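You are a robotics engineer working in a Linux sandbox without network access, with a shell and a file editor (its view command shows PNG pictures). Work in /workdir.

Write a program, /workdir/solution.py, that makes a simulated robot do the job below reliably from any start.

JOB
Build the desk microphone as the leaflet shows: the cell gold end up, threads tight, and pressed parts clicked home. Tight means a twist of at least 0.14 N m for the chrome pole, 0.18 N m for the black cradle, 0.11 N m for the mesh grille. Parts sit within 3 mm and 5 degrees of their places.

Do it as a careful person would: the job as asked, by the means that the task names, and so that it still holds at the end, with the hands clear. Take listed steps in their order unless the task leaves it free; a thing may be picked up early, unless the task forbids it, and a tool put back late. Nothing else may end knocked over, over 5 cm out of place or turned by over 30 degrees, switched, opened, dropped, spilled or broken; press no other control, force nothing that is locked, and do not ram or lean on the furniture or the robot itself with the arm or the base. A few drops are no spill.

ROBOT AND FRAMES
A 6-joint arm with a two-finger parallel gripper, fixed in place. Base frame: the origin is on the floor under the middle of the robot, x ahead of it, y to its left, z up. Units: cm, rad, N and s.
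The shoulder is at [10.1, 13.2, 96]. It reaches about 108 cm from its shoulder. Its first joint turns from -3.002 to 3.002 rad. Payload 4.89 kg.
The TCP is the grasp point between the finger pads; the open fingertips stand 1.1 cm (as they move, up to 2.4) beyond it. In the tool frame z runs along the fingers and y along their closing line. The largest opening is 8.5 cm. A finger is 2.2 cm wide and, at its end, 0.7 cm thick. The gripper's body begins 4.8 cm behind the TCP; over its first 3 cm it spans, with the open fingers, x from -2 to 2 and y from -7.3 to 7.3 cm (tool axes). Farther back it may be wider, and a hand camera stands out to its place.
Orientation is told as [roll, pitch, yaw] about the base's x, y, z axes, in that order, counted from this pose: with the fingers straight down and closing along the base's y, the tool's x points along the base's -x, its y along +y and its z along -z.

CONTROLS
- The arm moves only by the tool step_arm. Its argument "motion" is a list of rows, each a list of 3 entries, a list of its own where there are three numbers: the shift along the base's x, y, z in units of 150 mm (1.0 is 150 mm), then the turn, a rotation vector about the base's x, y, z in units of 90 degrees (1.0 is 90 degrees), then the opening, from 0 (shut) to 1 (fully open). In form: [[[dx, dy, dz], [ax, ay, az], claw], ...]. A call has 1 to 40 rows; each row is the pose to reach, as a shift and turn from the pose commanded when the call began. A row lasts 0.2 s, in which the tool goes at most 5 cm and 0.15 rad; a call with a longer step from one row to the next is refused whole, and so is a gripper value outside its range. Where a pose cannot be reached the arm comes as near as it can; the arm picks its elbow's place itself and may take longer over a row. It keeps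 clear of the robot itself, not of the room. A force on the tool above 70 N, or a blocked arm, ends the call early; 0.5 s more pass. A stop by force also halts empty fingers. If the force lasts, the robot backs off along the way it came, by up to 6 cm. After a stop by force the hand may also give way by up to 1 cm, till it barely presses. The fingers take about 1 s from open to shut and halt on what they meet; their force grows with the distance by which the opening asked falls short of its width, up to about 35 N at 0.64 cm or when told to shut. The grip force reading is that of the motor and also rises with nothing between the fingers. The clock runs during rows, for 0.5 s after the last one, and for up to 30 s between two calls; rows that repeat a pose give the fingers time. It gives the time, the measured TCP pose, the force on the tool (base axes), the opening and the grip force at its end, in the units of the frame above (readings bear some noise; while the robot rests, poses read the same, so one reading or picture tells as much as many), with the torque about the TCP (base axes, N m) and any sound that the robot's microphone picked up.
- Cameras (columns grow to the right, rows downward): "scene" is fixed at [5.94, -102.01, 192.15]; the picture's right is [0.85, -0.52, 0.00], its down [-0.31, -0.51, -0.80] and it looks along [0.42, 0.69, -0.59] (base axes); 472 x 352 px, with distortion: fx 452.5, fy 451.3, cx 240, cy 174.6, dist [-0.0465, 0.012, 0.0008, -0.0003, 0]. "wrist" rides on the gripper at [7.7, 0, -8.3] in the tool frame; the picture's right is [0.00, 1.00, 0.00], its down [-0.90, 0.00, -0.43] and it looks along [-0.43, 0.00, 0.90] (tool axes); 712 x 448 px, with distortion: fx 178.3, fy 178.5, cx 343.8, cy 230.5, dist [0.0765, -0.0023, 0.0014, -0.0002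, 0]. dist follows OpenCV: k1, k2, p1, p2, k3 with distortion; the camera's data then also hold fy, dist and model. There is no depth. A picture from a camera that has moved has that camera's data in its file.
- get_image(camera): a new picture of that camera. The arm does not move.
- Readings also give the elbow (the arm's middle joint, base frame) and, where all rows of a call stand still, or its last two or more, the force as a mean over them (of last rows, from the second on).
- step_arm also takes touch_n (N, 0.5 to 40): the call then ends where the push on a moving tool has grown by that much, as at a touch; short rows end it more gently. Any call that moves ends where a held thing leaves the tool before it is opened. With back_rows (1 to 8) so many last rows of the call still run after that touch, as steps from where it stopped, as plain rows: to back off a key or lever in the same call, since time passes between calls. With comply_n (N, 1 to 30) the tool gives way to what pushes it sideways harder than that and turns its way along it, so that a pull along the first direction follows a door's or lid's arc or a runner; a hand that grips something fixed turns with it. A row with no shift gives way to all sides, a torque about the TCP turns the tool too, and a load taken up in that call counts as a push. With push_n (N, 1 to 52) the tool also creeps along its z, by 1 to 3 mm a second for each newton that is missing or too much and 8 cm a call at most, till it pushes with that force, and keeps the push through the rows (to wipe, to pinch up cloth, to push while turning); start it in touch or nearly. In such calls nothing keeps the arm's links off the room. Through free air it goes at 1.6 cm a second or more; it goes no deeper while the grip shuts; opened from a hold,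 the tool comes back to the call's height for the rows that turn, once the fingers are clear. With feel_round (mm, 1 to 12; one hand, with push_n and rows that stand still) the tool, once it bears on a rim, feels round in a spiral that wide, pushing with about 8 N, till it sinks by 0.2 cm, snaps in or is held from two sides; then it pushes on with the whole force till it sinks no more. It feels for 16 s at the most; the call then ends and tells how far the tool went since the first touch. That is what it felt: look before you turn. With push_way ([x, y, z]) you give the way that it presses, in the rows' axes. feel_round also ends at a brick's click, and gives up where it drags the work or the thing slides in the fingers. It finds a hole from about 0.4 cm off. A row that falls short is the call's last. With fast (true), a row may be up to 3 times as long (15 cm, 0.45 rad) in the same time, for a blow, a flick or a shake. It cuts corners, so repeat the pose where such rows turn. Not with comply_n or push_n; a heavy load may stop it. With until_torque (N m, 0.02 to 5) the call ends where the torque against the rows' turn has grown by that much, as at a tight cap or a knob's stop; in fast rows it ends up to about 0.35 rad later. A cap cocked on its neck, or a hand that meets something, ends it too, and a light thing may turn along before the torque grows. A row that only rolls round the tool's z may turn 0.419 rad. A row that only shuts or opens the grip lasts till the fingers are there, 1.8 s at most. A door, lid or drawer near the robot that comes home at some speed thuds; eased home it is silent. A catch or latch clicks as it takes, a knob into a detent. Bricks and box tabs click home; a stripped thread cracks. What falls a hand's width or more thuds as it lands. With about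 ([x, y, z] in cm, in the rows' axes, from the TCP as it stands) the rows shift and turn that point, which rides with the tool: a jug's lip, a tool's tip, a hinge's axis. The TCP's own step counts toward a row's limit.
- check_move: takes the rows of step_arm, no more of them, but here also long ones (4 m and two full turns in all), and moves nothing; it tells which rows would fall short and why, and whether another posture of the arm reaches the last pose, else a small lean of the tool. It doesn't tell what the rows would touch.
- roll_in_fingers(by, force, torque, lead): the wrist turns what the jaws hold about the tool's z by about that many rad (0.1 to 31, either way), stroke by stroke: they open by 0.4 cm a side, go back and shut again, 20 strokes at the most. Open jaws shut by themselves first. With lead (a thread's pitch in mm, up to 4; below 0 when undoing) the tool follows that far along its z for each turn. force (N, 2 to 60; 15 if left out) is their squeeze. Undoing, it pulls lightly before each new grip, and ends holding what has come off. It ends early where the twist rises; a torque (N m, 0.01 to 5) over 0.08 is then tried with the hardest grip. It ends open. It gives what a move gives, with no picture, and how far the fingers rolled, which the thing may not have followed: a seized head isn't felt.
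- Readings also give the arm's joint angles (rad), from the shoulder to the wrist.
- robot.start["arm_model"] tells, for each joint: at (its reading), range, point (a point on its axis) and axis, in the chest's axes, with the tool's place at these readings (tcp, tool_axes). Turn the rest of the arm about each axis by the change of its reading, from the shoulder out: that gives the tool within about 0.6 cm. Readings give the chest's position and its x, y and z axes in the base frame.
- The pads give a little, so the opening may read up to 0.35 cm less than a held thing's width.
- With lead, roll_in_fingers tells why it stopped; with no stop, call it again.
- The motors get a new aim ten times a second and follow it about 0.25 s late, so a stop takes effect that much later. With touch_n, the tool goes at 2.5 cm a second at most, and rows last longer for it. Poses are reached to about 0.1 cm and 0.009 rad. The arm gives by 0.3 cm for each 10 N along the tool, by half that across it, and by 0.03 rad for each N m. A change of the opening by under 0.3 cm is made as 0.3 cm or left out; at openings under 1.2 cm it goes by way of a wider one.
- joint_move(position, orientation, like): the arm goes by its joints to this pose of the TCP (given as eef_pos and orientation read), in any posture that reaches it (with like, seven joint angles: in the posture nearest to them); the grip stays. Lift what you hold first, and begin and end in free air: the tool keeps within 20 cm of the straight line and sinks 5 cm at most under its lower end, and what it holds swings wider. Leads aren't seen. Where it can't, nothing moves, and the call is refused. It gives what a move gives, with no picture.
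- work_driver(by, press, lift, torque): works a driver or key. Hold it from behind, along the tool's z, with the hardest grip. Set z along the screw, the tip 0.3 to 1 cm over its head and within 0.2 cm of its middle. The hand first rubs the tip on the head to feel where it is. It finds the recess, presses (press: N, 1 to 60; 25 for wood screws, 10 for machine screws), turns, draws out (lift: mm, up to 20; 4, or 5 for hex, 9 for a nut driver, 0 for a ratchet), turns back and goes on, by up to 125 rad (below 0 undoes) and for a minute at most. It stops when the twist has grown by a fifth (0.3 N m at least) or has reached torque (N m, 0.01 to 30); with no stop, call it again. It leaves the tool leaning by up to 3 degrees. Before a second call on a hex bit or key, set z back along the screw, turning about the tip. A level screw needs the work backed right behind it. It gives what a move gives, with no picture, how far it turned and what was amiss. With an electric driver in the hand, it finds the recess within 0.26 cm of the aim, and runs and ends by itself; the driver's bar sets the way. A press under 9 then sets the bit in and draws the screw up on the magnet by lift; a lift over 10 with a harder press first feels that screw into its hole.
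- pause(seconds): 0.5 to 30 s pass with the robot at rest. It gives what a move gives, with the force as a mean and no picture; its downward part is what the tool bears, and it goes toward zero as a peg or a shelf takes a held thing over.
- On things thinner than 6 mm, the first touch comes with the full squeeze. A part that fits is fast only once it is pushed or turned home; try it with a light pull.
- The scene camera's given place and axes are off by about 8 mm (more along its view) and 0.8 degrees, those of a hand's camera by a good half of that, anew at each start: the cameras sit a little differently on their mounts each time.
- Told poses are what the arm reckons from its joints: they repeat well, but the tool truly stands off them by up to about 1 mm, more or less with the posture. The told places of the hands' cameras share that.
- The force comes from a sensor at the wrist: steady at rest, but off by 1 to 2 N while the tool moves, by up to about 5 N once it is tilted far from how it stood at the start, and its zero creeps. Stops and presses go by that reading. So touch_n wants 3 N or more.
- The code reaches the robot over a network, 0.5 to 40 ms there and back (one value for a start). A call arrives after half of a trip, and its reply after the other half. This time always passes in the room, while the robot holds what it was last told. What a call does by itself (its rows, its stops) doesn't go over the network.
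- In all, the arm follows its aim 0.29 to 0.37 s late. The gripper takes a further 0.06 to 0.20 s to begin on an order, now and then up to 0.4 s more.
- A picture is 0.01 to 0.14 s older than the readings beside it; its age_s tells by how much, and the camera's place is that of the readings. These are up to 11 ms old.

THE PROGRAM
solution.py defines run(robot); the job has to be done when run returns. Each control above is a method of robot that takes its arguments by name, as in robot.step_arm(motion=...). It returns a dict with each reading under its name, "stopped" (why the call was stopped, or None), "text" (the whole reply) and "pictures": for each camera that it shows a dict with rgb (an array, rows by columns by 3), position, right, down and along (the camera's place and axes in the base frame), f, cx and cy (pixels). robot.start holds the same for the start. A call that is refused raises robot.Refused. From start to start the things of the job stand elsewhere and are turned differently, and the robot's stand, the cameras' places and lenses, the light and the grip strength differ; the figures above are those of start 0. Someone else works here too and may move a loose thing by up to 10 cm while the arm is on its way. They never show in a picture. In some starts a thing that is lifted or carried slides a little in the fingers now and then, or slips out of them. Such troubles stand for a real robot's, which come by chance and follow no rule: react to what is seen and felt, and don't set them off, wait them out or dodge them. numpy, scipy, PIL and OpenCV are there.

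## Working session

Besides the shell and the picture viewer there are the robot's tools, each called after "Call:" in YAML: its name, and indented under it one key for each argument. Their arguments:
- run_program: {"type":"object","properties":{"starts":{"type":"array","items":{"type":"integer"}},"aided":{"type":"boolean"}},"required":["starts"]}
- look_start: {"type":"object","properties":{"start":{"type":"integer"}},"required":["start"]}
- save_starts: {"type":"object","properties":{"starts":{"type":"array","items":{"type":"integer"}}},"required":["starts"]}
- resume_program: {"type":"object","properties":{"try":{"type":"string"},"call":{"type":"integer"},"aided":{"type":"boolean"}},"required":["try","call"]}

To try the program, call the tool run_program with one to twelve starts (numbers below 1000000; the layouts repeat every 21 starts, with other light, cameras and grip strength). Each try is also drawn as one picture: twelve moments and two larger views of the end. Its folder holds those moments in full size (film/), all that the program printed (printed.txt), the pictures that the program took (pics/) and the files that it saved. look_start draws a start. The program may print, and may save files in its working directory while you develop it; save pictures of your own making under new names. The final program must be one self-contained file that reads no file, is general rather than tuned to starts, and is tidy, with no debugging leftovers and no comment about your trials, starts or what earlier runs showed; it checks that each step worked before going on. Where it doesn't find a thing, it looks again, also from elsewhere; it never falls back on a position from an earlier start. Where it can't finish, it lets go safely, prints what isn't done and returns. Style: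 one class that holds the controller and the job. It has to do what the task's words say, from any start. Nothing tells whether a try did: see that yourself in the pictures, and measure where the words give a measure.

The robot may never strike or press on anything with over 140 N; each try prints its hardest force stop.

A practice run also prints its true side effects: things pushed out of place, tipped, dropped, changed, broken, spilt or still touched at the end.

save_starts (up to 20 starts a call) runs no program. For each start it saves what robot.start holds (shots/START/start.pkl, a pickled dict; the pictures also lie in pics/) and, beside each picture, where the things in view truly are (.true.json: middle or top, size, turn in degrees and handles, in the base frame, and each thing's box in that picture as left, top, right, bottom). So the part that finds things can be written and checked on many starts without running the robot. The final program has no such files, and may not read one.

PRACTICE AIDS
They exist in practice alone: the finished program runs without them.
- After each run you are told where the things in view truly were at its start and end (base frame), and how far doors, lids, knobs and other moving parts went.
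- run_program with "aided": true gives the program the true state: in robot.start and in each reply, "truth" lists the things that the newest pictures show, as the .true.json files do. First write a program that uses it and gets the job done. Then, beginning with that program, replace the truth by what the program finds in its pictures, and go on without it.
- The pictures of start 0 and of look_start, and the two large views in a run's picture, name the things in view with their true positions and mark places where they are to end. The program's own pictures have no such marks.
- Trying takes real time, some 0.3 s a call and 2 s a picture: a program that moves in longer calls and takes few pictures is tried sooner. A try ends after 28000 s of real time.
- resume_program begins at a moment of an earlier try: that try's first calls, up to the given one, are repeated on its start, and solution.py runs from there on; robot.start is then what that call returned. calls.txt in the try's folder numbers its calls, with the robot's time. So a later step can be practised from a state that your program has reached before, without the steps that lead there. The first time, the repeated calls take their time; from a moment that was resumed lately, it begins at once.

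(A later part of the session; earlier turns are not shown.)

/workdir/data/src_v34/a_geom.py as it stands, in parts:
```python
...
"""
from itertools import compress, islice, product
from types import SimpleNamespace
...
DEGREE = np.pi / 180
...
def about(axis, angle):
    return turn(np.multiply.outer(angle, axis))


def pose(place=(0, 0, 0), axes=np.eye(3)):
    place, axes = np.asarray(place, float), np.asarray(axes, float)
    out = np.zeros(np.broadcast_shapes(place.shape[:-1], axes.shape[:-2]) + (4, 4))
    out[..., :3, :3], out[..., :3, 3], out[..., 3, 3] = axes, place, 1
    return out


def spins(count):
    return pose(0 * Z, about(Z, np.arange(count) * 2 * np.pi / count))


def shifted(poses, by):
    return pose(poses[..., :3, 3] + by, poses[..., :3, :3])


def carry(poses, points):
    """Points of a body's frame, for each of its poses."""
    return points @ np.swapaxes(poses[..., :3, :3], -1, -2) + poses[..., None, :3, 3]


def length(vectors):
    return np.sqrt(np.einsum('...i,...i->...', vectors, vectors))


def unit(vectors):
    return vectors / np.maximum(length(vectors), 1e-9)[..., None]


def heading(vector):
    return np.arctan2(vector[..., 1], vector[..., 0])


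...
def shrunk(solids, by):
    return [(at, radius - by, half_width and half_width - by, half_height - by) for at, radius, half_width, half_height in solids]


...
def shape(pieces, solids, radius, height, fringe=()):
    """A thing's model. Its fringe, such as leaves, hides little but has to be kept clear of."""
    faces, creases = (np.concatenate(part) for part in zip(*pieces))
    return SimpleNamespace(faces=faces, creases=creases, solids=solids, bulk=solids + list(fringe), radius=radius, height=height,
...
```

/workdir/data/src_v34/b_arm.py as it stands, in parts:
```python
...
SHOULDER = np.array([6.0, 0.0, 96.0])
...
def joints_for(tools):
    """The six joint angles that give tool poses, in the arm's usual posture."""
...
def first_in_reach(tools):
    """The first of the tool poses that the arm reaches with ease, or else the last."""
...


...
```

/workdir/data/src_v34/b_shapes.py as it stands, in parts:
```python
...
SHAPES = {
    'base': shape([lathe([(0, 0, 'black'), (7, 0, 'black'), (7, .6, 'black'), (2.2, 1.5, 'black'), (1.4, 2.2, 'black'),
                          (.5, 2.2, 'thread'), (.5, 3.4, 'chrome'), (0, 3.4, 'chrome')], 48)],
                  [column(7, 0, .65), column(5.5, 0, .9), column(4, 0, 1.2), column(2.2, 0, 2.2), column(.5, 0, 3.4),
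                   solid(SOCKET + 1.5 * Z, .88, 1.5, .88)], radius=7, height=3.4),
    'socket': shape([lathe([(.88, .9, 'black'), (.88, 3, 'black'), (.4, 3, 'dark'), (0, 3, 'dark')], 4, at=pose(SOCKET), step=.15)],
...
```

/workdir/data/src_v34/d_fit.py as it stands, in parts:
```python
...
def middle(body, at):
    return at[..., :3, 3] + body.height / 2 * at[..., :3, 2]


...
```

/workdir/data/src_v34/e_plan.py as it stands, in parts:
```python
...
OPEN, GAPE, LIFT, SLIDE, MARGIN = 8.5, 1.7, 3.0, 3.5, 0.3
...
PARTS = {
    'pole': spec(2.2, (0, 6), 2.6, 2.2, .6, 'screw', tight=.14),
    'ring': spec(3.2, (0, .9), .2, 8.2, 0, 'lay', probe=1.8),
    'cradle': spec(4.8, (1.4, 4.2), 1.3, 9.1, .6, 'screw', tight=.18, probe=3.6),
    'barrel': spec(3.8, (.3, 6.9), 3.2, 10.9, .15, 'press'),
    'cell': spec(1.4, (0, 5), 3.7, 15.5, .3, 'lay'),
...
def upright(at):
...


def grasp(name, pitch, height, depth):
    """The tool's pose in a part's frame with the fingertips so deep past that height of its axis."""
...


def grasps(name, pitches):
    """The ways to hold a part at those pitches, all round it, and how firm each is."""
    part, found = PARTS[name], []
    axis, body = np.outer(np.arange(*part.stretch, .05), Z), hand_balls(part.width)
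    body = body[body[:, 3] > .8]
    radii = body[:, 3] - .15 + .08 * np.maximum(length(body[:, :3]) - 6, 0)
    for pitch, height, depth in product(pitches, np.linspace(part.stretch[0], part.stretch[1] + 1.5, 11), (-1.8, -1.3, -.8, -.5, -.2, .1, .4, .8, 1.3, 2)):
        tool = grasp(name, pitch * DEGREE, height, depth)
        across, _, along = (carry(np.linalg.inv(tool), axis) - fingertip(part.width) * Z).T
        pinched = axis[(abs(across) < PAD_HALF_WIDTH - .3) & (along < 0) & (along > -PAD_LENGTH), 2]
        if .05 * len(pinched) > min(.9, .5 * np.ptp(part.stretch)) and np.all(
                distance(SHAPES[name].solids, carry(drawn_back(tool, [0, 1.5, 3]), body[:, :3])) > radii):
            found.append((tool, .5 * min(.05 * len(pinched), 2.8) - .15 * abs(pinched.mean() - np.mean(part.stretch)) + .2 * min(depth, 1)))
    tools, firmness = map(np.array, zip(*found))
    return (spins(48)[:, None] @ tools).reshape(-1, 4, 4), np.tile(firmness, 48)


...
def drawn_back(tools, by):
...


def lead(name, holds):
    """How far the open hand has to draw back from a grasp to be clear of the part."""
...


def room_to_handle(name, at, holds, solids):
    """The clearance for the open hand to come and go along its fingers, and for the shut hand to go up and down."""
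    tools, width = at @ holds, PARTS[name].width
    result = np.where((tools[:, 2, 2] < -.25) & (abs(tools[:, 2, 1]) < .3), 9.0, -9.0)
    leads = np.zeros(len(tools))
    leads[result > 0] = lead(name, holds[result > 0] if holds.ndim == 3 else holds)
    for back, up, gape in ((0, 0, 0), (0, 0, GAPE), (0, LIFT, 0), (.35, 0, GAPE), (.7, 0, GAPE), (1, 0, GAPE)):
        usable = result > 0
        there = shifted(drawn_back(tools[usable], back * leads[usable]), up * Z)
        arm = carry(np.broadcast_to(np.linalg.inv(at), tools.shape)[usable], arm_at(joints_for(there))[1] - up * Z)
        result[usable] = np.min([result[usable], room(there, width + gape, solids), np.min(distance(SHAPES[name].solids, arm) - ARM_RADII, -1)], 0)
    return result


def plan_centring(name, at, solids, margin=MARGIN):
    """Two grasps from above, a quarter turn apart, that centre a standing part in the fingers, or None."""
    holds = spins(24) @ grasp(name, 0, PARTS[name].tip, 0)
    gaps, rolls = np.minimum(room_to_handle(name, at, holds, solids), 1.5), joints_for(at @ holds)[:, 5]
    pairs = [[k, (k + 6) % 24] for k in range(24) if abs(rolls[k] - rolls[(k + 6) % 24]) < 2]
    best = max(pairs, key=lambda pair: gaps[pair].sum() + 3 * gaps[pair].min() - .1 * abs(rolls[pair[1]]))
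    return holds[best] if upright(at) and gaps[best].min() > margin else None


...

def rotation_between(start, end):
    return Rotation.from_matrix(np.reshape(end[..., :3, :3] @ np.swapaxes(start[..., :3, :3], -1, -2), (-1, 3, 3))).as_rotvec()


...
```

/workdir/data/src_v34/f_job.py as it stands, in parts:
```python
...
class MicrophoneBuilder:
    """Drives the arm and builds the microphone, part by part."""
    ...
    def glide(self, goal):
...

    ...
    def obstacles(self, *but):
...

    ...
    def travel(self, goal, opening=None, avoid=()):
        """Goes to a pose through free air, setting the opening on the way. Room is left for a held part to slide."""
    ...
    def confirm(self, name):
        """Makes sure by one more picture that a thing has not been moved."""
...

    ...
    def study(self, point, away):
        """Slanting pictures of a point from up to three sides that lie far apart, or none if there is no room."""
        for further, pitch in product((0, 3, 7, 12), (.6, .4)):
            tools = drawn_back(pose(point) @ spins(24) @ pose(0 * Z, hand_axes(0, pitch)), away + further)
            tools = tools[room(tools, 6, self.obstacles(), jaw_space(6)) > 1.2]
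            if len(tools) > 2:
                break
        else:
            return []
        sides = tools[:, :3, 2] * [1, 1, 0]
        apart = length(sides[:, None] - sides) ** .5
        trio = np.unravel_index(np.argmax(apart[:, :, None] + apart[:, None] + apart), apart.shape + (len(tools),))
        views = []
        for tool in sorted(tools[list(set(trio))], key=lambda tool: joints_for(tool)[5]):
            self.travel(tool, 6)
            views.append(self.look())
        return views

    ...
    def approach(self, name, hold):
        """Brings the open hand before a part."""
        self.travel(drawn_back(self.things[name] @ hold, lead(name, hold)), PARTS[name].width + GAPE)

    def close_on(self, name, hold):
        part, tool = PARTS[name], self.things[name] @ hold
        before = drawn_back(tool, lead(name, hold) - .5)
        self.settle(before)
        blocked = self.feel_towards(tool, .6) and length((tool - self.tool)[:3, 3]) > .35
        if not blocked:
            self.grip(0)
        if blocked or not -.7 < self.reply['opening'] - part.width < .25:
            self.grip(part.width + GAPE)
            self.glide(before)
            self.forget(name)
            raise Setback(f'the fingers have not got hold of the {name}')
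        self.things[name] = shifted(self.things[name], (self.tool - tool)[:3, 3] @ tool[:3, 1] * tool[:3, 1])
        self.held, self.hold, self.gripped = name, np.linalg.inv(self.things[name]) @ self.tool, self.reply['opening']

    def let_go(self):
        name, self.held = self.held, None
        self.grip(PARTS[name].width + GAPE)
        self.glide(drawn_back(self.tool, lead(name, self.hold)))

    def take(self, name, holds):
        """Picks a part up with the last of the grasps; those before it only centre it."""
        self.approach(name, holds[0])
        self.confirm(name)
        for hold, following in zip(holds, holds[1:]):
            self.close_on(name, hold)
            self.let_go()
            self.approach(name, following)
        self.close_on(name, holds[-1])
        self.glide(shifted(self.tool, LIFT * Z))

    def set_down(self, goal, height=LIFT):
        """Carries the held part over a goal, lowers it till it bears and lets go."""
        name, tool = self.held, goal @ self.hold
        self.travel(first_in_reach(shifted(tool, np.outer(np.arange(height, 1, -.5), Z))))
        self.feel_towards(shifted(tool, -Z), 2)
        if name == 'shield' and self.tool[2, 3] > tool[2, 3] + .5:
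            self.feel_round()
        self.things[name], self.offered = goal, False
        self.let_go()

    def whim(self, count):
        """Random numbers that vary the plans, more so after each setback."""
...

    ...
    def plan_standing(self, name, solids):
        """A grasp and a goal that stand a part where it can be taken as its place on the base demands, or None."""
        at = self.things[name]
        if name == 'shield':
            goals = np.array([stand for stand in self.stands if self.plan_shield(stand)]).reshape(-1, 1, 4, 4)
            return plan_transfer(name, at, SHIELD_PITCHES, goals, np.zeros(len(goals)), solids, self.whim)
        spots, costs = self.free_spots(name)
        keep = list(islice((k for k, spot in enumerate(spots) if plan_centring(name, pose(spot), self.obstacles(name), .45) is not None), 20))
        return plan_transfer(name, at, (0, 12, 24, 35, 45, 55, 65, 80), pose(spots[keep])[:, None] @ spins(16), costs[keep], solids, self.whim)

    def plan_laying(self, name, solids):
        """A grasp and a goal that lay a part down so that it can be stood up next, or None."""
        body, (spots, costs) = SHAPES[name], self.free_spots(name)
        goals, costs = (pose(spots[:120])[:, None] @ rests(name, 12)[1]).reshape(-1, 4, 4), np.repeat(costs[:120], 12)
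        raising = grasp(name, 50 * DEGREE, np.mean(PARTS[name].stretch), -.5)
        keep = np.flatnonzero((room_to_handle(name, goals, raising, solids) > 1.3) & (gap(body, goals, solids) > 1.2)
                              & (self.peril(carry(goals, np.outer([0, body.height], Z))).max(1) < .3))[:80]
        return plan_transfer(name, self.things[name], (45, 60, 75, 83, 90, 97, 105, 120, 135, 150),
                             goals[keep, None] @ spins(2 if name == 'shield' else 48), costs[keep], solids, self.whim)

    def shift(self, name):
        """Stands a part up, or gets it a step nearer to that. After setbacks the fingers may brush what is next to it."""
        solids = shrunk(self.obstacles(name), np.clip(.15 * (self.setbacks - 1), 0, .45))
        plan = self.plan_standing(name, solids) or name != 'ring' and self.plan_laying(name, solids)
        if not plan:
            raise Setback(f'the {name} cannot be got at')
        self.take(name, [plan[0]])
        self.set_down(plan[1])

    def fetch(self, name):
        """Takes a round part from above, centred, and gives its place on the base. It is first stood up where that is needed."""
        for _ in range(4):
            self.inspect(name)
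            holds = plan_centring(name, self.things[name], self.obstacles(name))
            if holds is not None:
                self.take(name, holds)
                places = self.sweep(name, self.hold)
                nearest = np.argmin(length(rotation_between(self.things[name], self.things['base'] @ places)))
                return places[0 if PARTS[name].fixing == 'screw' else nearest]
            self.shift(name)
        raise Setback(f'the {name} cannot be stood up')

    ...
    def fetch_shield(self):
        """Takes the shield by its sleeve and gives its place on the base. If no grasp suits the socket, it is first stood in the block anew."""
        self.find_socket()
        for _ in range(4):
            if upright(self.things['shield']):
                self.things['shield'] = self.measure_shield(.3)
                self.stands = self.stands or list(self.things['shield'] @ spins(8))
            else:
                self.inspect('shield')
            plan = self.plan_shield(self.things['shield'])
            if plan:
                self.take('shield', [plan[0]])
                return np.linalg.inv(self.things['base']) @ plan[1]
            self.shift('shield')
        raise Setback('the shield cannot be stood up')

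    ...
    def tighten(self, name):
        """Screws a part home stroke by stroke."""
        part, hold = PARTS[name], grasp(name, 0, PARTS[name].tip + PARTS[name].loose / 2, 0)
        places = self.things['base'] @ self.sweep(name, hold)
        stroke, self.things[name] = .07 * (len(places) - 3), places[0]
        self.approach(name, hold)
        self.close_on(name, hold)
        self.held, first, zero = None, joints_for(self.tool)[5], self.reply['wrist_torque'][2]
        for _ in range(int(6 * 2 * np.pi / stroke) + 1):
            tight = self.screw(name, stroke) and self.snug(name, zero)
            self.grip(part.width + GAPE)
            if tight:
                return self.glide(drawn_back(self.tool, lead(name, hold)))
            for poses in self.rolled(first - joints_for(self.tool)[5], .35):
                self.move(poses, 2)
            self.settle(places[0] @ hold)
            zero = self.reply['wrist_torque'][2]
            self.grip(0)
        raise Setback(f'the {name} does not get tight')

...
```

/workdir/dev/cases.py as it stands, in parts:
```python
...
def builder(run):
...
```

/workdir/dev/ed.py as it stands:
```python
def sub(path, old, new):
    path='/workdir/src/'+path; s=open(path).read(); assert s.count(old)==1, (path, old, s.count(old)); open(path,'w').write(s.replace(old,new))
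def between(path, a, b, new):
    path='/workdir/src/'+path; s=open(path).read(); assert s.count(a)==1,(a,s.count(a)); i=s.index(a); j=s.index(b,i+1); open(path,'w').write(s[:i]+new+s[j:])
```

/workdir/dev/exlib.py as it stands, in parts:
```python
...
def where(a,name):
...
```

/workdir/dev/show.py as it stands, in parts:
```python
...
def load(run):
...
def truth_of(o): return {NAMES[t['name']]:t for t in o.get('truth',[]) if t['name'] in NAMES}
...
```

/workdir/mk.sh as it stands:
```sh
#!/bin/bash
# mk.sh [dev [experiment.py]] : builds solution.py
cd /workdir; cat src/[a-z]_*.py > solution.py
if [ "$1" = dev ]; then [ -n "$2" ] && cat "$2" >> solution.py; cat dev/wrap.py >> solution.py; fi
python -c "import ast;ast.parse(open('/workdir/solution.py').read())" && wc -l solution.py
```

```bash
cd /workdir/dev; python - <<'E'
from ed import *
between('e_plan.py',"def plan_centring(","def rotation_between(",'''def plan_centring(name, at, solids):
    """Two grasps from above, a quarter turn apart, that centre a standing part in the fingers, and the room that they leave."""
    holds = pose(0 * Z, about(Z, -heading(at[:3, 0]))) @ spins(24) @ grasp(name, 0, PARTS[name].tip, 0)
    gaps, rolls = np.minimum(room_to_handle(name, at, holds, solids), 1.5), joints_for(at @ holds)[:, 5]
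    pairs = [[k, (k + 6) % 24] for k in range(24) if abs(rolls[k] - rolls[(k + 6) % 24]) < 2]
    best = max(pairs, key=lambda pair: gaps[pair].sum() + 3 * gaps[pair].min() - .1 * abs(rolls[pair[1]]))
    return holds[best], gaps[best].min() * upright(at)


def nudged(name, at):
    """A part's pose and, if it lies, those into which the fingers roll or turn it as they come down and shut, with their costs."""
    centre, aside = at[:3, 3] + np.mean(PARTS[name].stretch) * at[:3, 2], unit(np.cross(at[:3, 2], Z))
    for roll, swing in product((0, -.5, .5, -1, 1), (0, -.25, .25, -.5, .5)) if abs(at[2, 2]) < .7 else [(0, 0)]:
        axes = about(Z, swing)
        yield pose(centre + roll * (GAPE / 2 + PARTS[name].width / 6) * aside - axes @ centre, axes) @ at, abs(roll) + 3 * abs(swing)


def plan_transfer(name, at, pitches, goals, costs, solids, whim):
    """How to take a part to one of the goals: its pose once it is held, the grasp and the goal; or None.

    Each row of goals has its cost. The whim gives random numbers that vary the choice.
    """
    def ease(tools, gaps):
        worth = np.interp(gaps, (0, MARGIN, 1.2), (-6, .6, 2.4)) + tools[:, 2, 2] ** 2 - 3 * abs(tools[:, 2, 1])
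        return np.where(gaps > 0, worth, -np.inf)

    holds, firmness = grasps(name, sorted({side * pitch for pitch in pitches for side in (-1, 1)}))
    goals, costs = goals.reshape(-1, 4, 4), np.repeat(costs + whim(len(costs)), goals.shape[1])
    options, best, best_worth, tried = [], None, -np.inf, {}
    for start, cost in sorted(nudged(name, at), key=lambda nudge: nudge[1]):
        gaps = room_to_handle(name, start, holds, solids)
        worths = firmness + ease(start @ holds, gaps) + whim(len(holds)) - cost
        options += [(worths[k], start, holds[k]) for k in np.flatnonzero(gaps > 0)]
        if gaps.max() > 2 * MARGIN:
            break
    for worth, start, hold in sorted(options, key=lambda option: -option[0]):
        if not len(goals) or worth + 3.4 - costs.min() <= best_worth:
            break
        lean = (*np.round(hold[:3, 2], 1), hold[2, 0] > 0)
        tried[lean] = tried.get(lean, 0) + 1
        if tried[lean] <= max(3, 40 // len(goals)):
            total = worth + ease(goals @ hold, room_to_handle(name, goals, hold, solids)) - costs
            total -= .3 * abs(joints_for(goals @ hold) - joints_for(start @ hold)).max(-1)
            if total.max() > best_worth:
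                best, best_worth = (start, hold, goals[total.argmax()]), total.max()
    return best


''')
sub('f_job.py',"""        for further, pitch in product((0, 3, 7, 12), (.6, .4)):""","""        for further, pitch in [*product((0, 3, 7, 12), (.6, .4)), *product((3, 12, 20), (.85, .6))]:""")
between('f_job.py',"    def take(self, name, holds):","    def set_down(",'''    def take(self, name, at, holds):
        """Picks a part up with the last of the grasps, which leaves it at the given pose; those before only centre it."""
        self.approach(name, np.linalg.inv(self.things[name]) @ at @ holds[0])
        self.confirm(name)
        self.things[name] = at
        for hold, following in zip(holds, holds[1:]):
            self.close_on(name, hold)
            self.let_go()
            self.approach(name, following)
        self.close_on(name, holds[-1])
        self.glide(shifted(self.tool, LIFT * Z))

''')
sub('f_job.py','''        """A grasp and a goal that stand a part where it can be taken as its place on the base demands, or None."""''','''        """The transfer that stands a part where it can be taken as its place on the base demands, or None."""''')
sub('f_job.py','''        """A grasp and a goal that lay a part down so that it can be stood up next, or None."""''','''        """The transfer that lays a part down so that it can be stood up next, or None."""''')
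sub('f_job.py',"""        keep = list(islice((k for k, spot in enumerate(spots) if plan_centring(name, pose(spot), self.obstacles(name), .45) is not None), 20))
        return plan_transfer(name, at, (0, 12, 24, 35, 45, 55, 65, 80), pose(spots[keep])[:, None] @ spins(16), costs[keep], solids, self.whim)
""","""        gaps = np.array([plan_centring(name, pose(spot), self.obstacles(name))[1] for spot in spots[:200]])
        costs = costs[:200] + 3 * np.maximum(1 - gaps, 0)
        keep = [k for k in np.argsort(costs) if gaps[k] > 1.5 * MARGIN][:20]
        return plan_transfer(name, at, (0, 12, 24, 35, 45, 55, 65, 80), pose(spots[keep])[:, None] @ spins(16), costs[keep], solids, self.whim)
""")
sub('f_job.py',"""        self.take(name, [plan[0]])
        self.set_down(plan[1])
""","""        at, hold, goal = plan
        self.take(name, at, [hold])
        self.set_down(goal)
""")
sub('f_job.py',"""            holds = plan_centring(name, self.things[name], self.obstacles(name))
            if holds is not None:
                self.take(name, holds)
""","""            holds, space = plan_centring(name, self.things[name], self.obstacles(name))
            if space > MARGIN:
                self.take(name, self.things[name], holds)
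""")
sub('f_job.py',"""                self.take('shield', [plan[0]])
                return np.linalg.inv(self.things['base']) @ plan[1]
""","""                at, hold, goal = plan
                self.take('shield', at, [hold])
                return np.linalg.inv(self.things['base']) @ goal
""")
sub('a_geom.py',"compress, islice, product","compress, product")
E
grep -n "islice" ../src/*; cat t49.py | head -8; cat > cases2.py <<'E'
from cases import *
C=pickle.load(open('../data/cases.pkl','rb'))
b,log=builder('034_start110'); C['barrel2']=(b.things,b.built,b.top,b.walls,b.stands)
b,log=builder('034_start115'); F=[l[2] for l in log if l[0]=='fit' and l[1]['name']=='shield' and 'make_out' in l[3]]
b.things['shield']=max(F[-6:],key=lambda f:f['quality'])['at']; print(b.things['shield']); C['shield2']=(b.things,b.built,b.top,b.walls,b.stands)
pickle.dump(C,open('../data/cases.pkl','wb'))
E
cat > t51.py <<'E'
from show import *
C=pickle.load(open('../data/cases.pkl','rb'))
for key in sys.argv[1:] or C:
    nm=key.rstrip('0123456789'); b=MicrophoneBuilder(SimpleNamespace(start={})); b.things,b.built,b.top,b.walls,b.stands=C[key]; b.stands=b.stands[:1] and list(b.stands[0]@spins(8))
    for sb in (1,2,4):
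        b.setbacks=sb; t=time.time(); S=shrunk(b.obstacles(nm), np.clip(.15 * (sb - 1), 0, .45)); p=b.plan_standing(nm,S); k='stand'
        if not p and nm!='ring': p=b.plan_laying(nm,S); k='lay'
        print(key,sb,p and (k,'nudge',middle(SHAPES[nm],p[0])-middle(SHAPES[nm],b.things[nm]),'%.0f deg'%(length(rotation_between(p[0],b.things[nm]))[0]/DEGREE),p[2][:3,3],'pitch %.0f'%(np.arccos(-p[1][2,2])/DEGREE),'gap',room_to_handle(nm,p[0],p[1][None],b.obstacles(nm))),'%.0fs'%(time.time()-t),flush=True)
        if p: break
E
export OMP_NUM_THREADS=1; python cases2.py; (timeout 500 python t51.py ring pole barrel barrel2 > /tmp/a.txt & timeout 500 python t51.py shield2 shield >/tmp/b.txt; wait); cat /tmp/a.txt /tmp/b.txt
```

```text
from dv import *
import dv
C=pickle.load(open('../data/cases.pkl','rb'))
def mk(nm):
    b=MicrophoneBuilder(SimpleNamespace(start={})); b.things,b.built,b.top,b.walls,b.stands=C[nm]; b.things=dict(b.things); return b
if __name__=='__main__':
  for nm in C:
    b=mk(nm); at=b.things[nm]; holds,firm=grasps(nm,sorted({s*p for p in (0,12,24,35,45,55,65,75,83,90,97,105,120,135,150,160) for s in(-1,1)}))
[[ 0.48  0.86  0.19 93.23]
 [-0.03  0.23 -0.97 15.55]
 [-0.88  0.46  0.13 80.46]
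 [ 0.    0.    0.    1.  ]]
ring 1 ('stand', 'nudge', array([0., 0., 0.]), '0 deg', array([ 80.37, -10.46,  80.  ]), 'pitch 0', 'gap', array([0.27])) 4s
pole 1 ('stand', 'nudge', array([-0.46, -0.12,  0.  ]), '29 deg', array([91.  , -2.09, 80.  ]), 'pitch 65', 'gap', array([0.16])) 2s
barrel 1 ('lay', 'nudge', array([-0.07, -1.31,  0.  ]), '14 deg', array([92.06, -8.32, 81.88]), 'pitch 120', 'gap', array([0.38])) 5s
barrel2 1 None 4s
barrel2 2 None 4s
barrel2 4 ('lay', 'nudge', array([-0.79, -1.04,  0.  ]), '14 deg', array([90.03, -0.51, 81.88]), 'pitch 135', 'gap', array([-0.24])) 4s
shield2 1 ('stand', 'nudge', array([-1.1 , -0.21,  0.  ]), '0 deg', array([ 82.97, -17.1 ,  80.8 ]), 'pitch 60', 'gap', array([0.36])) 94s
shield 1 ('stand', 'nudge', array([ 0.26, -0.5 ,  0.  ]), '0 deg', array([78.66, -5.83, 80.8 ]), 'pitch 66', 'gap', array([0.29])) 99s
```

```bash
cd /workdir/dev; python - <<'E'
from ed import *
sub('a_geom.py',"from itertools import","from functools import lru_cache\nfrom itertools import")
sub('e_plan.py',"def grasps(name, pitches):\n    \"\"\"The ways to hold a part at those pitches, all round it,","@lru_cache(2)\ndef grasps(name, pitches):\n    \"\"\"The ways to hold a part at those pitches to either side, all round it,")
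sub('e_plan.py',"    for pitch, height, depth in product(pitches, np.linspace(part.stretch[0], part.stretch[1] + 1.5, 11), (-1.8, -1.3, -.8, -.5, -.2, .1, .4, .8, 1.3, 2)):",
"    for pitch, height, depth in product(np.union1d(pitches, np.negative(pitches)), np.linspace(part.stretch[0], part.stretch[1] + 1.5, 11),\n                                        (-1.8, -1.3, -.8, -.5, -.2, .1, .4, .8, 1.3, 2)):")
sub('e_plan.py',"grasps(name, sorted({side * pitch for pitch in pitches for side in (-1, 1)}))","grasps(name, pitches)")
E
export OMP_NUM_THREADS=1; python -m cProfile -s cumtime t51.py shield2 | head -25 | cut -c1-150
```

```text
shield2 1 ('stand', 'nudge', array([-1.1 , -0.21,  0.  ]), '0 deg', array([ 82.97, -17.1 ,  80.8 ]), 'pitch 60', 'gap', array([0.36])) 123s
         89986193 function calls (89969911 primitive calls) in 124.094 seconds

   Ordered by: cumulative time

   ncalls  tottime  percall  cumtime  percall filename:lineno(function)
    519/1    0.004    0.000  124.095  124.095 {built-in method builtins.exec}
        1    0.000    0.000  124.095  124.095 t51.py:1(<module>)
        1    0.000    0.000  122.756  122.756 f_job.py:438(plan_standing)
        9    0.276    0.031  122.753   13.639 e_plan.py:138(plan_transfer)
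        8    0.002    0.000  120.896   15.112 f_job.py:483(plan_shield)
     8385    1.390    0.000  118.954    0.014 e_plan.py:107(room_to_handle)
    50310    2.070    0.000   90.029    0.002 e_plan.py:77(room)
   151478   40.501    0.000   66.618    0.000 a_geom.py:117(distance)
   100620    5.944    0.000   21.948    0.000 b_arm.py:46(arm_at)
   545757    5.793    0.000   20.138    0.000 numeric.py:1556(cross)
   117340    3.975    0.000   19.295    0.000 b_arm.py:19(joints_for)
  3423272    6.788    0.000   18.551    0.000 {built-in method builtins.sum}
  1637271    3.558    0.000   12.975    0.000 numeric.py:1482(moveaxis)
 11175396   11.763    0.000   11.763    0.000 a_geom.py:126(<genexpr>)
   217960    0.904    0.000   10.602    0.000 b_arm.py:14(arm_plane)
  4350825    8.452    0.000    8.452    0.000 {method 'reduce' of 'numpy.ufunc' objects}
  3274542    5.012    0.000    7.899    0.000 numeric.py:1420(normalize_axis_tuple)
   536560    3.066    0.000    3.609    0.000 shape_base.py:380(stack)
    50311    2.137    0.000    3.237    0.000 b_arm.py:66(hand_balls)
```

```bash
cd /workdir/dev; python - <<'E'
from ed import *
sub('e_plan.py',"""        usable = result > 0
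        there =""","""        usable = result > 0
        if not usable.any():
            break
        there =""")
E
export OMP_NUM_THREADS=1; (nohup python mock.py "range(0,21,2)" "[1,0]" > /tmp/m1.txt 2>&1 &) ; (nohup python mock.py "range(1,21,2)" "[1,0]" > /tmp/m2.txt 2>&1 &); sleep 570; cat /tmp/m1.txt /tmp/m2.txt
```

```text
0/1 50s rows 3583 carry 338 peril 0.15 lay grille
2/1 56s rows 3968 carry 352 peril 0.16 lay grille
4/1 45s rows 3846 carry 364 peril 0.20 lay pole; lay grille
6/1 54s rows 4103 carry 404 peril 0.22 lay barrel
8/1 28s rows 3636 carry 336 peril 0.13 lay barrel
10/1 40s rows 3961 carry 378 peril 0.19 lay grille
12/1 32s rows 3588 carry 325 peril 0.16 
14/1 54s rows 3871 carry 392 peril 0.16 lay barrel; lay grille
16/1 36s rows 3540 carry 296 peril 0.19 lay pole
18/1 22s rows 4062 carry 310 peril 0.31 lay pole; RANGE follow/glide [ 0.04  1.13  0.    1.13  1.57 -2.8 ]; RANGE follow/travel [ 0.04  1.13  0.    1.13  1.57 -2.8 ]; grille: there is no clear way; Not done: grille, shield.
20/1 61s rows 4092 carry 408 peril 0.15 lay grille
0/0 45s rows 3626 carry 316 peril 0.14 lay barrel
1/1 41s rows 3606 carry 387 peril 0.18 lay pole; lay grille
3/1 51s rows 3902 carry 326 peril 0.16 lay pole
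5/1 45s rows 3895 carry 410 peril 0.26 lay grille
7/1 67s rows 4589 carry 386 peril 0.23 pole: the pole cannot be got at; lay pole; lay barrel
9/1 59s rows 4113 carry 441 peril 0.19 lay barrel
11/1 61s rows 4172 carry 415 peril 0.18 lay barrel; lay grille
13/1 46s rows 3701 carry 336 peril 0.13 lay pole
15/1 63s rows 3731 carry 299 peril 0.12 
17/1 50s rows 4007 carry 405 peril 0.14 lay barrel; lay grille
19/1 56s rows 3841 carry 399 peril 0.18 lay pole; lay barrel; lay grille
```

```bash
cd /workdir/dev; cat > t58.py <<'E'
from show import *
for d in sorted(glob.glob('/workdir/runs/0[23]*_start*')):
    if not os.path.exists(d+'/log.pkl'): continue
    try: log=load(os.path.basename(d))
    except Exception: continue
    if len(log[0])<5: continue
    T={}; leaf=None; held=set(); k=0
    for n,kw,o,w,st in log:
        if st and 'leaflet' in st.get('things',{}): leaf=st['things']['leaflet']
        if st and st.get('held'): held.add(st['held'])
        if n in('get_image','step_arm'): k+=1
        if n in('get_image','start'):
            for nm,t in truth_of(o).items():
                if nm in T and nm in('base','block',*PARTS) and nm not in held and length(np.array(t['centre'])-T[nm])>2 and leaf is not None:
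                    a,b=T[nm],np.array(t['centre']); inv=np.linalg.inv(leaf)
                    print(os.path.basename(d),k,nm,'by %.1f'%length(b-a),'r %.1f->%.1f'%(length((a-SHOULDER)[:2]),length((b-SHOULDER)[:2])),carry(inv,a[None])[0,:2],carry(inv,b[None])[0,:2],w[:1],'t%.0f'%(o.get('time_s') or 0),flush=True)
                T[nm]=np.array(t['centre'])
E
OMP_NUM_THREADS=1 timeout 560 python t58.py
```

```text
026_start46 424 grille by 9.4 r 85.9->94.9 [-24.47  25.11] [-18.52  32.44] ['assemble(grille)'] t0
026_start46 574 shield by 14.5 r 74.6->84.1 [-25.41 -34.53] [-15.33 -32.51] ['survey'] t0
026_start49 133 ring by 7.7 r 92.2->85.7 [-15.86 -40.42] [-23.25 -42.56] ['assemble(ring)'] t0
026_start50 110 ring by 5.4 r 67.1->70.0 [-28.96 -23.48] [-27.26 -28.62] ['assemble(ring)'] t0
028_start54 369 capsule by 5.7 r 68.3->73.1 [-29.03   8.82] [-23.5    7.44] ['assemble(capsule)'] t0
030_start55 305 barrel by 6.5 r 88.7->92.4 [-17.22  19.9 ] [-16.96  26.41] ['assemble(barrel)'] t0
030_start56 141 ring by 8.5 r 85.0->84.8 [-14.25 -20.8 ] [-15.4  -29.22] ['assemble(ring)'] t0
030_start68 410 grille by 8.5 r 88.2->91.6 [-16.45   8.65] [-16.63  17.14] ['assemble(grille)'] t0
031_start63 218 cradle by 9.5 r 80.2->76.0 [-18.48   6.99] [-25.6   13.26] ['assemble(cradle)'] t0
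031_start67 174 ring by 6.7 r 70.7->76.3 [-28.34 -15.26] [-22.94 -11.35] ['assemble(ring)'] t0
031_start70 361 barrel by 9.4 r 94.6->102.9 [-17.97  20.88] [-12.22  28.32] ['assemble(barrel)'] t0
032_start75 220 cradle by 6.5 r 80.4->86.8 [-26.34  31.32] [-21.22  35.3 ] ['assemble(cradle)'] t0
032_start76 20 base by 6.3 r 76.2->77.6 [-18.89  -8.48] [-19.2   -2.19] ['assemble(pole)'] t0
032_start95 43 pole by 3.0 r 66.2->67.2 [-28.28 -24.01] [-27.93 -27.02] ['assemble(pole)'] t0
033_start102 236 cradle by 9.1 r 82.3->89.4 [-26.41   8.96] [-21.8   16.86] ['assemble(cradle)'] t0
034_start110 21 base by 4.7 r 78.9->81.7 [-21.29  -6.15] [-19.59  -1.81] ['assemble(pole)'] t0
034_start110 288 grille by 5.8 r 88.2->89.3 [-16.4    8.58] [-17.73  14.25] ['assemble(cradle)'] t0
034_start114 520 grille by 8.6 r 87.2->91.2 [-17.46  14.21] [-17.04  22.82] ['assemble(capsule)'] t0
```

```bash
cd /workdir/dev; python - <<'E'
from ed import *
sub('e_plan.py',"def room_to_handle(",'''def clear_of(name, hold, tool):
    """The pose to which the open hand draws back from a grasp, as far as the reach allows."""
    return first_in_reach(drawn_back(tool, lead(name, hold) - np.arange(0, 1.2, .2)))


def room_to_handle(''')
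sub('f_job.py',"self.travel(drawn_back(self.things[name] @ hold, lead(name, hold)), PARTS[name].width + GAPE)","self.travel(clear_of(name, hold, self.things[name] @ hold), PARTS[name].width + GAPE)")
sub('f_job.py',"        before = drawn_back(tool, lead(name, hold) - .5)\n","        before = drawn_back(clear_of(name, hold, tool), -.5)\n")
sub('f_job.py',"self.glide(drawn_back(self.tool, lead(name, self.hold)))","self.glide(clear_of(name, self.hold, self.tool))")
sub('f_job.py',"return self.glide(drawn_back(self.tool, lead(name, hold)))","return self.glide(clear_of(name, hold, self.tool))")
E
export OMP_NUM_THREADS=1; sleep 200; cat /tmp/m1.txt /tmp/m2.txt | grep "/0"; python mock.py "[18]" "[1]"
```

```text
0/0 45s rows 3626 carry 316 peril 0.14 lay barrel
2/0 55s rows 3901 carry 350 peril 0.16 lay barrel
4/0 32s rows 3209 carry 279 peril 0.18 
6/0 55s rows 3865 carry 347 peril 0.16 
8/0 37s rows 3563 carry 309 peril 0.14 
10/0 45s rows 3930 carry 372 peril 0.18 lay grille
12/0 50s rows 3928 carry 340 peril 0.16 lay barrel; lay grille
1/0 53s rows 3741 carry 388 peril 0.17 lay pole; lay barrel
3/0 44s rows 3819 carry 330 peril 0.15 lay barrel
5/0 47s rows 3883 carry 381 peril 0.23 lay grille
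7/0 56s rows 3860 carry 368 peril 0.22 lay pole; lay barrel
9/0 58s rows 4065 carry 419 peril 0.19 lay barrel
18/1 55s rows 3376 carry 338 peril 0.31 lay pole
```

```bash
cd /workdir; sleep 240; cat /tmp/m1.txt /tmp/m2.txt | grep "/0" | grep -v "^[0-9]/\|^1[02]/"; pkill -f mock.py; ./mk.sh dev
```

```text
14/0 69s rows 3778 carry 305 peril 0.15 lay grille
16/0 52s rows 3411 carry 322 peril 0.24 lay pole
18/0 44s rows 3577 carry 355 peril 0.28 lay pole; lay barrel
20/0 81s rows 4056 carry 396 peril 0.14 lay grille
11/0 72s rows 4084 carry 351 peril 0.16 lay pole; lay grille
13/0 57s rows 3874 carry 356 peril 0.12 lay pole; lay barrel
15/0 78s rows 4153 carry 395 peril 0.11 lay pole; lay grille
17/0 49s rows 3826 carry 350 peril 0.20 lay grille
19/0 52s rows 3814 carry 393 peril 0.22 lay barrel; lay grille
1649 solution.py
```

Call:
run_program:
  starts: [120,121,122,123,124,125,126,127,128,129]
  aided: true

```text
start 120: the program ran to its end; ended at 1945 s after 711 calls; force stops 0; side effects: none; picture: runs/035_start120/film.png
truly, at the start (base frame, cm): round stand base middle [80.9, 6.4, 81.7], turned -90.0 degrees; red damping ring middle [83.0, -8.3, 80.4], turned 162.0 degrees; green cell middle [92.3, -19.0, 82.5], turned -164.0 degrees; chrome pole middle [87.9, -19.8, 81.1], turned 82.0 degrees; black cradle middle [79.0, 25.9, 82.1], turned -102.0 degrees; microphone barrel middle [80.9, 35.3, 81.9], turned 72.0 degrees; gold topped capsule middle [74.1, 17.3, 81.5], turned -45.0 degrees; mesh grille middle [82.7, 18.3, 82.1], turned 25.0 degrees; pop shield middle [74.1, -16.8, 92.1], turned 6.0 degrees; oak parts block middle [73.6, -11.7, 81.1], turned -84.0 degrees
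truly, at the end (base frame, cm): round stand base middle [80.9, 6.5, 81.7], turned -90.0 degrees; red damping ring middle [80.9, 6.5, 88.7], turned 157.0 degrees; chrome pole middle [80.9, 6.5, 86.2], turned 76.0 degrees; black cradle middle [80.9, 6.5, 91.2], turned -10.0 degrees; microphone barrel middle [80.9, 6.5, 95.2], turned 150.0 degrees; mesh grille middle [80.9, 6.5, 100.6], turned -100.0 degrees; pop shield middle [80.9, 1.0, 93.1], turned 89.0 degrees; oak parts block middle [73.6, -11.7, 81.1], turned -84.0 degrees
truly, parts that move: top sideboard drawer slides from 0 (shut) to 308 (open) mm: 0 at the start, 0 to 0 on the way, 0 at the end; left sideboard door turns from 0 (shut) to 108 (open) degrees: 0 at the start, 0 to 0 on the way, 0 at the end
The microphone is built.
pics 112 cpu 214 MB 365

start 121: the program ran to its end; ended at 2694 s after 964 calls; force stops 0; side effects: none; picture: runs/035_start121/film.png
truly, at the start (base frame, cm): round stand base middle [89.0, 5.5, 81.7], turned -100.0 degrees; red damping ring middle [91.4, -26.0, 80.4], turned -103.0 degrees; green cell middle [80.4, -7.5, 82.5], turned 6.0 degrees; chrome pole middle [91.0, -13.7, 81.1], turned -74.0 degrees; black cradle middle [82.0, 19.7, 82.1], turned -103.0 degrees; microphone barrel middle [93.1, 25.0, 84.3], turned -65.0 degrees; gold topped capsule middle [87.0, 30.4, 81.5], turned -51.0 degrees; mesh grille middle [91.1, 18.5, 82.6], turned -95.0 degrees; pop shield middle [83.6, -26.1, 92.1], turned -4.0 degrees
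truly, at the end (base frame, cm): round stand base middle [89.1, 5.6, 81.7], turned -100.0 degrees; red damping ring middle [89.1, 5.5, 88.7], turned -105.0 degrees; chrome pole middle [89.1, 5.6, 86.2], turned -107.0 degrees; black cradle middle [89.1, 5.6, 91.2], turned 30.0 degrees; microphone barrel middle [89.1, 5.6, 95.2], turned -107.0 degrees; mesh grille middle [89.1, 5.6, 100.6], turned 58.0 degrees; pop shield middle [88.2, 0.1, 93.1], turned -101.0 degrees
truly, parts that move: top sideboard drawer slides from 0 (shut) to 308 (open) mm: 0 at the start, 0 to 0 on the way, 0 at the end; left sideboard door turns from 0 (shut) to 108 (open) degrees: 0 at the start, 0 to 0 on the way, 0 at the end
ring: the ring is not where it was
capsule: the capsule does not go in
shield: the shield has slipped
shield: the shield cannot be got at
shield: the shield cannot be got at
shield: the shield cannot be got at
The microphone is built.
pics 214 cpu 558 MB 369

start 122: the program ran to its end; ended at 1812 s after 676 calls; force stops 0; side effects: none; picture: runs/035_start122/film.png
truly, at the start (base frame, cm): round stand base middle [47.6, 63.9, 81.7], turned -54.0 degrees; red damping ring middle [55.6, 46.9, 80.4], turned -125.0 degrees; green cell middle [72.8, 54.1, 82.5], turned 90.0 degrees; chrome pole middle [60.9, 37.2, 81.1], turned -91.0 degrees; black cradle middle [40.2, 75.3, 82.1], turned -28.0 degrees; microphone barrel middle [34.6, 83.4, 81.9], turned 9.0 degrees; gold topped capsule middle [28.4, 73.2, 81.5], turned 14.0 degrees; mesh grille middle [23.6, 82.7, 82.1], turned 87.0 degrees; pop shield middle [69.4, 46.7, 92.1], turned 61.0 degrees
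truly, at the end (base frame, cm): round stand base middle [47.6, 63.9, 81.7], turned -54.0 degrees; red damping ring middle [47.6, 64.0, 88.7], turned -127.0 degrees; chrome pole middle [47.6, 63.9, 86.2], turned -92.0 degrees; black cradle middle [47.6, 63.9, 91.2], turned 101.0 degrees; microphone barrel middle [47.6, 63.9, 95.2], turned -5.0 degrees; mesh grille middle [47.6, 63.9, 100.6], turned 76.0 degrees; pop shield middle [50.8, 59.4, 93.1], turned 126.0 degrees
truly, parts that move: top sideboard drawer slides from 0 (shut) to 308 (open) mm: 0 at the start, 0 to 0 on the way, 0 at the end; left sideboard door turns from 0 (shut) to 108 (open) degrees: 0 at the start, 0 to 0 on the way, 0 at the end
The microphone is built.
pics 107 cpu 176 MB 368

start 123: the program ran to its end; ended at 1797 s after 658 calls; force stops 0; side effects: none; picture: runs/035_start123/film.png
truly, at the start (base frame, cm): round stand base middle [89.0, 12.6, 81.7], turned -154.0 degrees; red damping ring middle [82.5, 0.0, 80.4], turned 7.0 degrees; green cell middle [94.6, -10.9, 82.5], turned -169.0 degrees; chrome pole middle [95.0, -2.4, 81.1], turned -106.0 degrees; black cradle middle [84.0, 26.4, 82.1], turned -179.0 degrees; microphone barrel middle [84.2, 43.0, 81.9], turned -114.0 degrees; gold topped capsule middle [83.2, 34.4, 81.5], turned 139.0 degrees; mesh grille middle [93.5, 27.8, 82.6], turned -87.0 degrees; pop shield middle [87.8, -13.7, 92.1], turned 0.0 degrees; oak parts block middle [87.8, -8.5, 81.1], turned -90.0 degrees
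truly, at the end (base frame, cm): round stand base middle [89.1, 12.6, 81.7], turned -153.0 degrees; red damping ring middle [89.0, 12.6, 88.7], turned 7.0 degrees; chrome pole middle [89.1, 12.6, 86.2], turned 31.0 degrees; black cradle middle [89.1, 12.6, 91.2], turned -53.0 degrees; microphone barrel middle [89.1, 12.6, 95.2], turned -138.0 degrees; mesh grille middle [89.1, 12.6, 100.6], turned 59.0 degrees; pop shield middle [84.2, 10.1, 93.1], turned 27.0 degrees
truly, parts that move: top sideboard drawer slides from 0 (shut) to 308 (open) mm: 0 at the start, 0 to 0 on the way, 0 at the end; left sideboard door turns from 0 (shut) to 108 (open) degrees: 0 at the start, 0 to 0 on the way, 0 at the end
The microphone is built.
pics 108 cpu 162 MB 365

start 124: the program ran to its end; ended at 1844 s after 683 calls; force stops 0; side effects: none; picture: runs/035_start124/film.png
truly, at the start (base frame, cm): round stand base middle [89.6, 11.0, 81.7], turned -79.0 degrees; red damping ring middle [95.3, -7.2, 80.4], turned -36.0 degrees; green cell middle [94.6, -15.5, 82.5], turned -96.0 degrees; chrome pole middle [87.7, -2.8, 81.1], turned -36.0 degrees; black cradle middle [83.5, 25.8, 82.1], turned -111.0 degrees; microphone barrel middle [82.9, 42.2, 81.9], turned -123.0 degrees; gold topped capsule middle [88.9, 35.1, 81.5], turned 168.0 degrees; mesh grille middle [92.2, 28.8, 82.1], turned 15.0 degrees; pop shield middle [88.6, -19.1, 92.1], turned 9.0 degrees
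truly, at the end (base frame, cm): round stand base middle [89.6, 10.9, 81.7], turned -80.0 degrees; red damping ring middle [89.7, 11.0, 88.7], turned -27.0 degrees; chrome pole middle [89.6, 10.9, 86.2], turned 57.0 degrees; black cradle middle [89.6, 10.9, 91.2], turned 1.0 degrees; microphone barrel middle [89.6, 10.9, 95.2], turned -123.0 degrees; mesh grille middle [89.6, 10.9, 100.6], turned -69.0 degrees; pop shield middle [90.6, 5.5, 93.1], turned 102.0 degrees
truly, parts that move: top sideboard drawer slides from 0 (shut) to 308 (open) mm: 0 at the start, 0 to 0 on the way, 0 at the end; left sideboard door turns from 0 (shut) to 108 (open) degrees: 0 at the start, 0 to 0 on the way, 0 at the end
The microphone is built.
pics 112 cpu 194 MB 365

start 125: the program ran to its end; ended at 1951 s after 685 calls; force stops 0; side effects: none; picture: runs/035_start125/film.png
truly, at the start (base frame, cm): round stand base middle [80.2, 16.9, 81.7], turned -87.0 degrees; red damping ring middle [87.5, -10.2, 80.4], turned -136.0 degrees; green cell middle [74.3, -12.2, 82.5], turned -90.0 degrees; chrome pole middle [77.5, -20.1, 81.1], turned 176.0 degrees; black cradle middle [76.4, 28.5, 82.1], turned -85.0 degrees; microphone barrel middle [76.1, 37.9, 81.9], turned 80.0 degrees; gold topped capsule middle [72.0, 48.2, 81.5], turned 22.0 degrees; mesh grille middle [83.5, 30.0, 82.1], turned 35.0 degrees; pop shield middle [78.7, -5.9, 92.1], turned 1.0 degrees; oak parts block middle [78.6, -0.7, 81.1], turned -89.0 degrees
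truly, at the end (base frame, cm): round stand base middle [80.3, 16.7, 81.7], turned -87.0 degrees; red damping ring middle [80.2, 16.7, 88.7], turned -154.0 degrees; chrome pole middle [80.3, 16.7, 86.2], turned 77.0 degrees; black cradle middle [80.3, 16.7, 91.2], turned 46.0 degrees; microphone barrel middle [80.3, 16.7, 95.2], turned 179.0 degrees; mesh grille middle [80.3, 16.7, 100.6], turned 19.0 degrees; pop shield middle [80.6, 11.2, 93.1], turned 93.0 degrees; oak parts block middle [78.6, -0.7, 81.1], turned -89.0 degrees
truly, parts that move: top sideboard drawer slides from 0 (shut) to 308 (open) mm: 0 at the start, 0 to 0 on the way, 0 at the end; left sideboard door turns from 0 (shut) to 108 (open) degrees: 0 at the start, 0 to 0 on the way, 0 at the end
The microphone is built.
pics 111 cpu 210 MB 416

start 126: the program ran to its end; ended at 1727 s after 647 calls; force stops 0; side effects: none; picture: runs/035_start126/film.png
truly, at the start (base frame, cm): round stand base middle [78.6, 12.9, 81.7], turned -103.0 degrees; red damping ring middle [70.6, -0.2, 80.4], turned 167.0 degrees; green cell middle [84.7, -0.9, 82.5], turned -77.0 degrees; chrome pole middle [89.2, -16.2, 81.1], turned 122.0 degrees; black cradle middle [81.7, 26.4, 82.1], turned 34.0 degrees; microphone barrel middle [85.1, 41.7, 81.9], turned -100.0 degrees; gold topped capsule middle [73.6, 25.4, 81.5], turned 141.0 degrees; mesh grille middle [74.4, 49.1, 82.1], turned 155.0 degrees; pop shield middle [76.3, -9.8, 92.1], turned 1.0 degrees
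truly, at the end (base frame, cm): round stand base middle [78.7, 13.0, 81.7], turned -103.0 degrees; red damping ring middle [78.7, 12.9, 88.7], turned 161.0 degrees; chrome pole middle [78.7, 13.0, 86.2], turned 92.0 degrees; black cradle middle [78.7, 13.0, 91.2], turned 144.0 degrees; microphone barrel middle [78.7, 13.0, 95.2], turned -78.0 degrees; mesh grille middle [78.7, 13.0, 100.6], turned -66.0 degrees; pop shield middle [77.5, 7.6, 93.1], turned 77.0 degrees; oak parts block middle [76.3, -4.6, 81.1], turned -89.0 degrees
truly, parts that move: top sideboard drawer slides from 0 (shut) to 308 (open) mm: 0 at the start, 0 to 0 on the way, 0 at the end; left sideboard door turns from 0 (shut) to 108 (open) degrees: 0 at the start, 0 to 0 on the way, 0 at the end
The microphone is built.
pics 100 cpu 168 MB 365

start 127: the program ran to its end; ended at 1926 s after 703 calls; force stops 0; side effects: none; picture: runs/035_start127/film.png
truly, at the start (base frame, cm): round stand base middle [82.6, 10.0, 81.7], turned 174.0 degrees; red damping ring middle [80.4, -2.0, 80.4], turned 127.0 degrees; green cell middle [78.6, -23.9, 82.5], turned 30.0 degrees; chrome pole middle [91.9, -15.5, 81.1], turned -163.0 degrees; black cradle middle [88.0, 22.2, 82.1], turned -11.0 degrees; microphone barrel middle [85.9, 32.0, 81.9], turned -139.0 degrees; gold topped capsule middle [79.0, 21.7, 81.5], turned -94.0 degrees; mesh grille middle [79.2, 40.2, 82.1], turned -128.0 degrees; pop shield middle [82.8, -18.7, 92.1], turned 0.0 degrees; oak parts block middle [82.8, -13.5, 81.1], turned -90.0 degrees
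truly, at the end (base frame, cm): round stand base middle [82.7, 10.0, 81.7], turned 174.0 degrees; red damping ring middle [82.7, 10.0, 88.7], turned 121.0 degrees; chrome pole middle [82.7, 10.0, 86.2], turned -162.0 degrees; black cradle middle [82.7, 10.0, 91.2], turned 115.0 degrees; microphone barrel middle [82.7, 10.0, 95.2], turned -148.0 degrees; mesh grille middle [82.7, 10.0, 100.6], turned -104.0 degrees; pop shield middle [77.2, 10.6, 93.1], turned -6.0 degrees
truly, parts that move: top sideboard drawer slides from 0 (shut) to 308 (open) mm: 0 at the start, 0 to 0 on the way, 0 at the end; left sideboard door turns from 0 (shut) to 108 (open) degrees: 0 at the start, 0 to 0 on the way, 0 at the end
The microphone is built.
pics 111 cpu 188 MB 437

start 128: the program ran to its end; ended at 1844 s after 691 calls; force stops 0; side effects: none; picture: runs/035_start128/film.png
truly, at the start (base frame, cm): round stand base middle [79.8, 6.3, 81.7], turned -87.0 degrees; red damping ring middle [91.4, -16.1, 80.4], turned 16.0 degrees; green cell middle [70.0, -18.6, 82.5], turned -65.0 degrees; chrome pole middle [91.0, -27.1, 81.1], turned -110.0 degrees; black cradle middle [84.1, 28.9, 82.1], turned 128.0 degrees; microphone barrel middle [74.7, 32.4, 81.9], turned 179.0 degrees; gold topped capsule middle [73.2, 24.1, 81.5], turned -44.0 degrees; mesh grille middle [84.0, 18.8, 82.1], turned -109.0 degrees; pop shield middle [76.6, -22.6, 92.1], turned 0.0 degrees
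truly, at the end (base frame, cm): round stand base middle [79.7, 6.2, 81.7], turned -87.0 degrees; red damping ring middle [79.7, 6.2, 88.7], turned 28.0 degrees; chrome pole middle [79.7, 6.2, 86.2], turned -45.0 degrees; black cradle middle [79.7, 6.2, 91.2], turned -124.0 degrees; microphone barrel middle [79.7, 6.2, 95.2], turned 160.0 degrees; mesh grille middle [79.7, 6.2, 100.6], turned -65.0 degrees; pop shield middle [80.0, 0.7, 93.1], turned 93.0 degrees; oak parts block middle [76.5, -17.4, 81.1], turned -90.0 degrees
truly, parts that move: top sideboard drawer slides from 0 (shut) to 308 (open) mm: 0 at the start, 0 to 0 on the way, 0 at the end; left sideboard door turns from 0 (shut) to 108 (open) degrees: 0 at the start, 0 to 0 on the way, 0 at the end
The microphone is built.
pics 108 cpu 194 MB 435

start 129: the program ran to its end; ended at 1931 s after 699 calls; force stops 0; side effects: none; picture: runs/035_start129/film.png
truly, at the start (base frame, cm): round stand base middle [78.6, 15.8, 81.7], turned -97.0 degrees; red damping ring middle [88.4, -8.4, 80.4], turned 175.0 degrees; green cell middle [71.6, 2.9, 82.5], turned -18.0 degrees; chrome pole middle [82.6, 2.0, 81.1], turned 119.0 degrees; black cradle middle [74.5, 29.2, 82.1], turned 121.0 degrees; microphone barrel middle [79.4, 39.2, 81.9], turned 174.0 degrees; gold topped capsule middle [71.5, 37.0, 81.5], turned -89.0 degrees; mesh grille middle [82.0, 29.1, 82.1], turned 114.0 degrees; pop shield middle [78.5, -17.4, 92.1], turned 1.0 degrees
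truly, at the end (base frame, cm): round stand base middle [78.7, 15.8, 81.7], turned -97.0 degrees; red damping ring middle [78.6, 15.8, 88.7], turned 171.0 degrees; chrome pole middle [78.7, 15.8, 86.2], turned 174.0 degrees; black cradle middle [78.7, 15.8, 91.2], turned -123.0 degrees; microphone barrel middle [78.7, 15.8, 95.2], turned 77.0 degrees; mesh grille middle [78.7, 15.8, 100.6], turned 34.0 degrees; pop shield middle [78.0, 10.4, 93.1], turned 85.0 degrees
truly, parts that move: top sideboard drawer slides from 0 (shut) to 308 (open) mm: 0 at the start, 0 to 0 on the way, 0 at the end; left sideboard door turns from 0 (shut) to 108 (open) degrees: 0 at the start, 0 to 0 on the way, 0 at the end
pole: the pole has slipped
The microphone is built.
pics 121 cpu 196 MB 366
```

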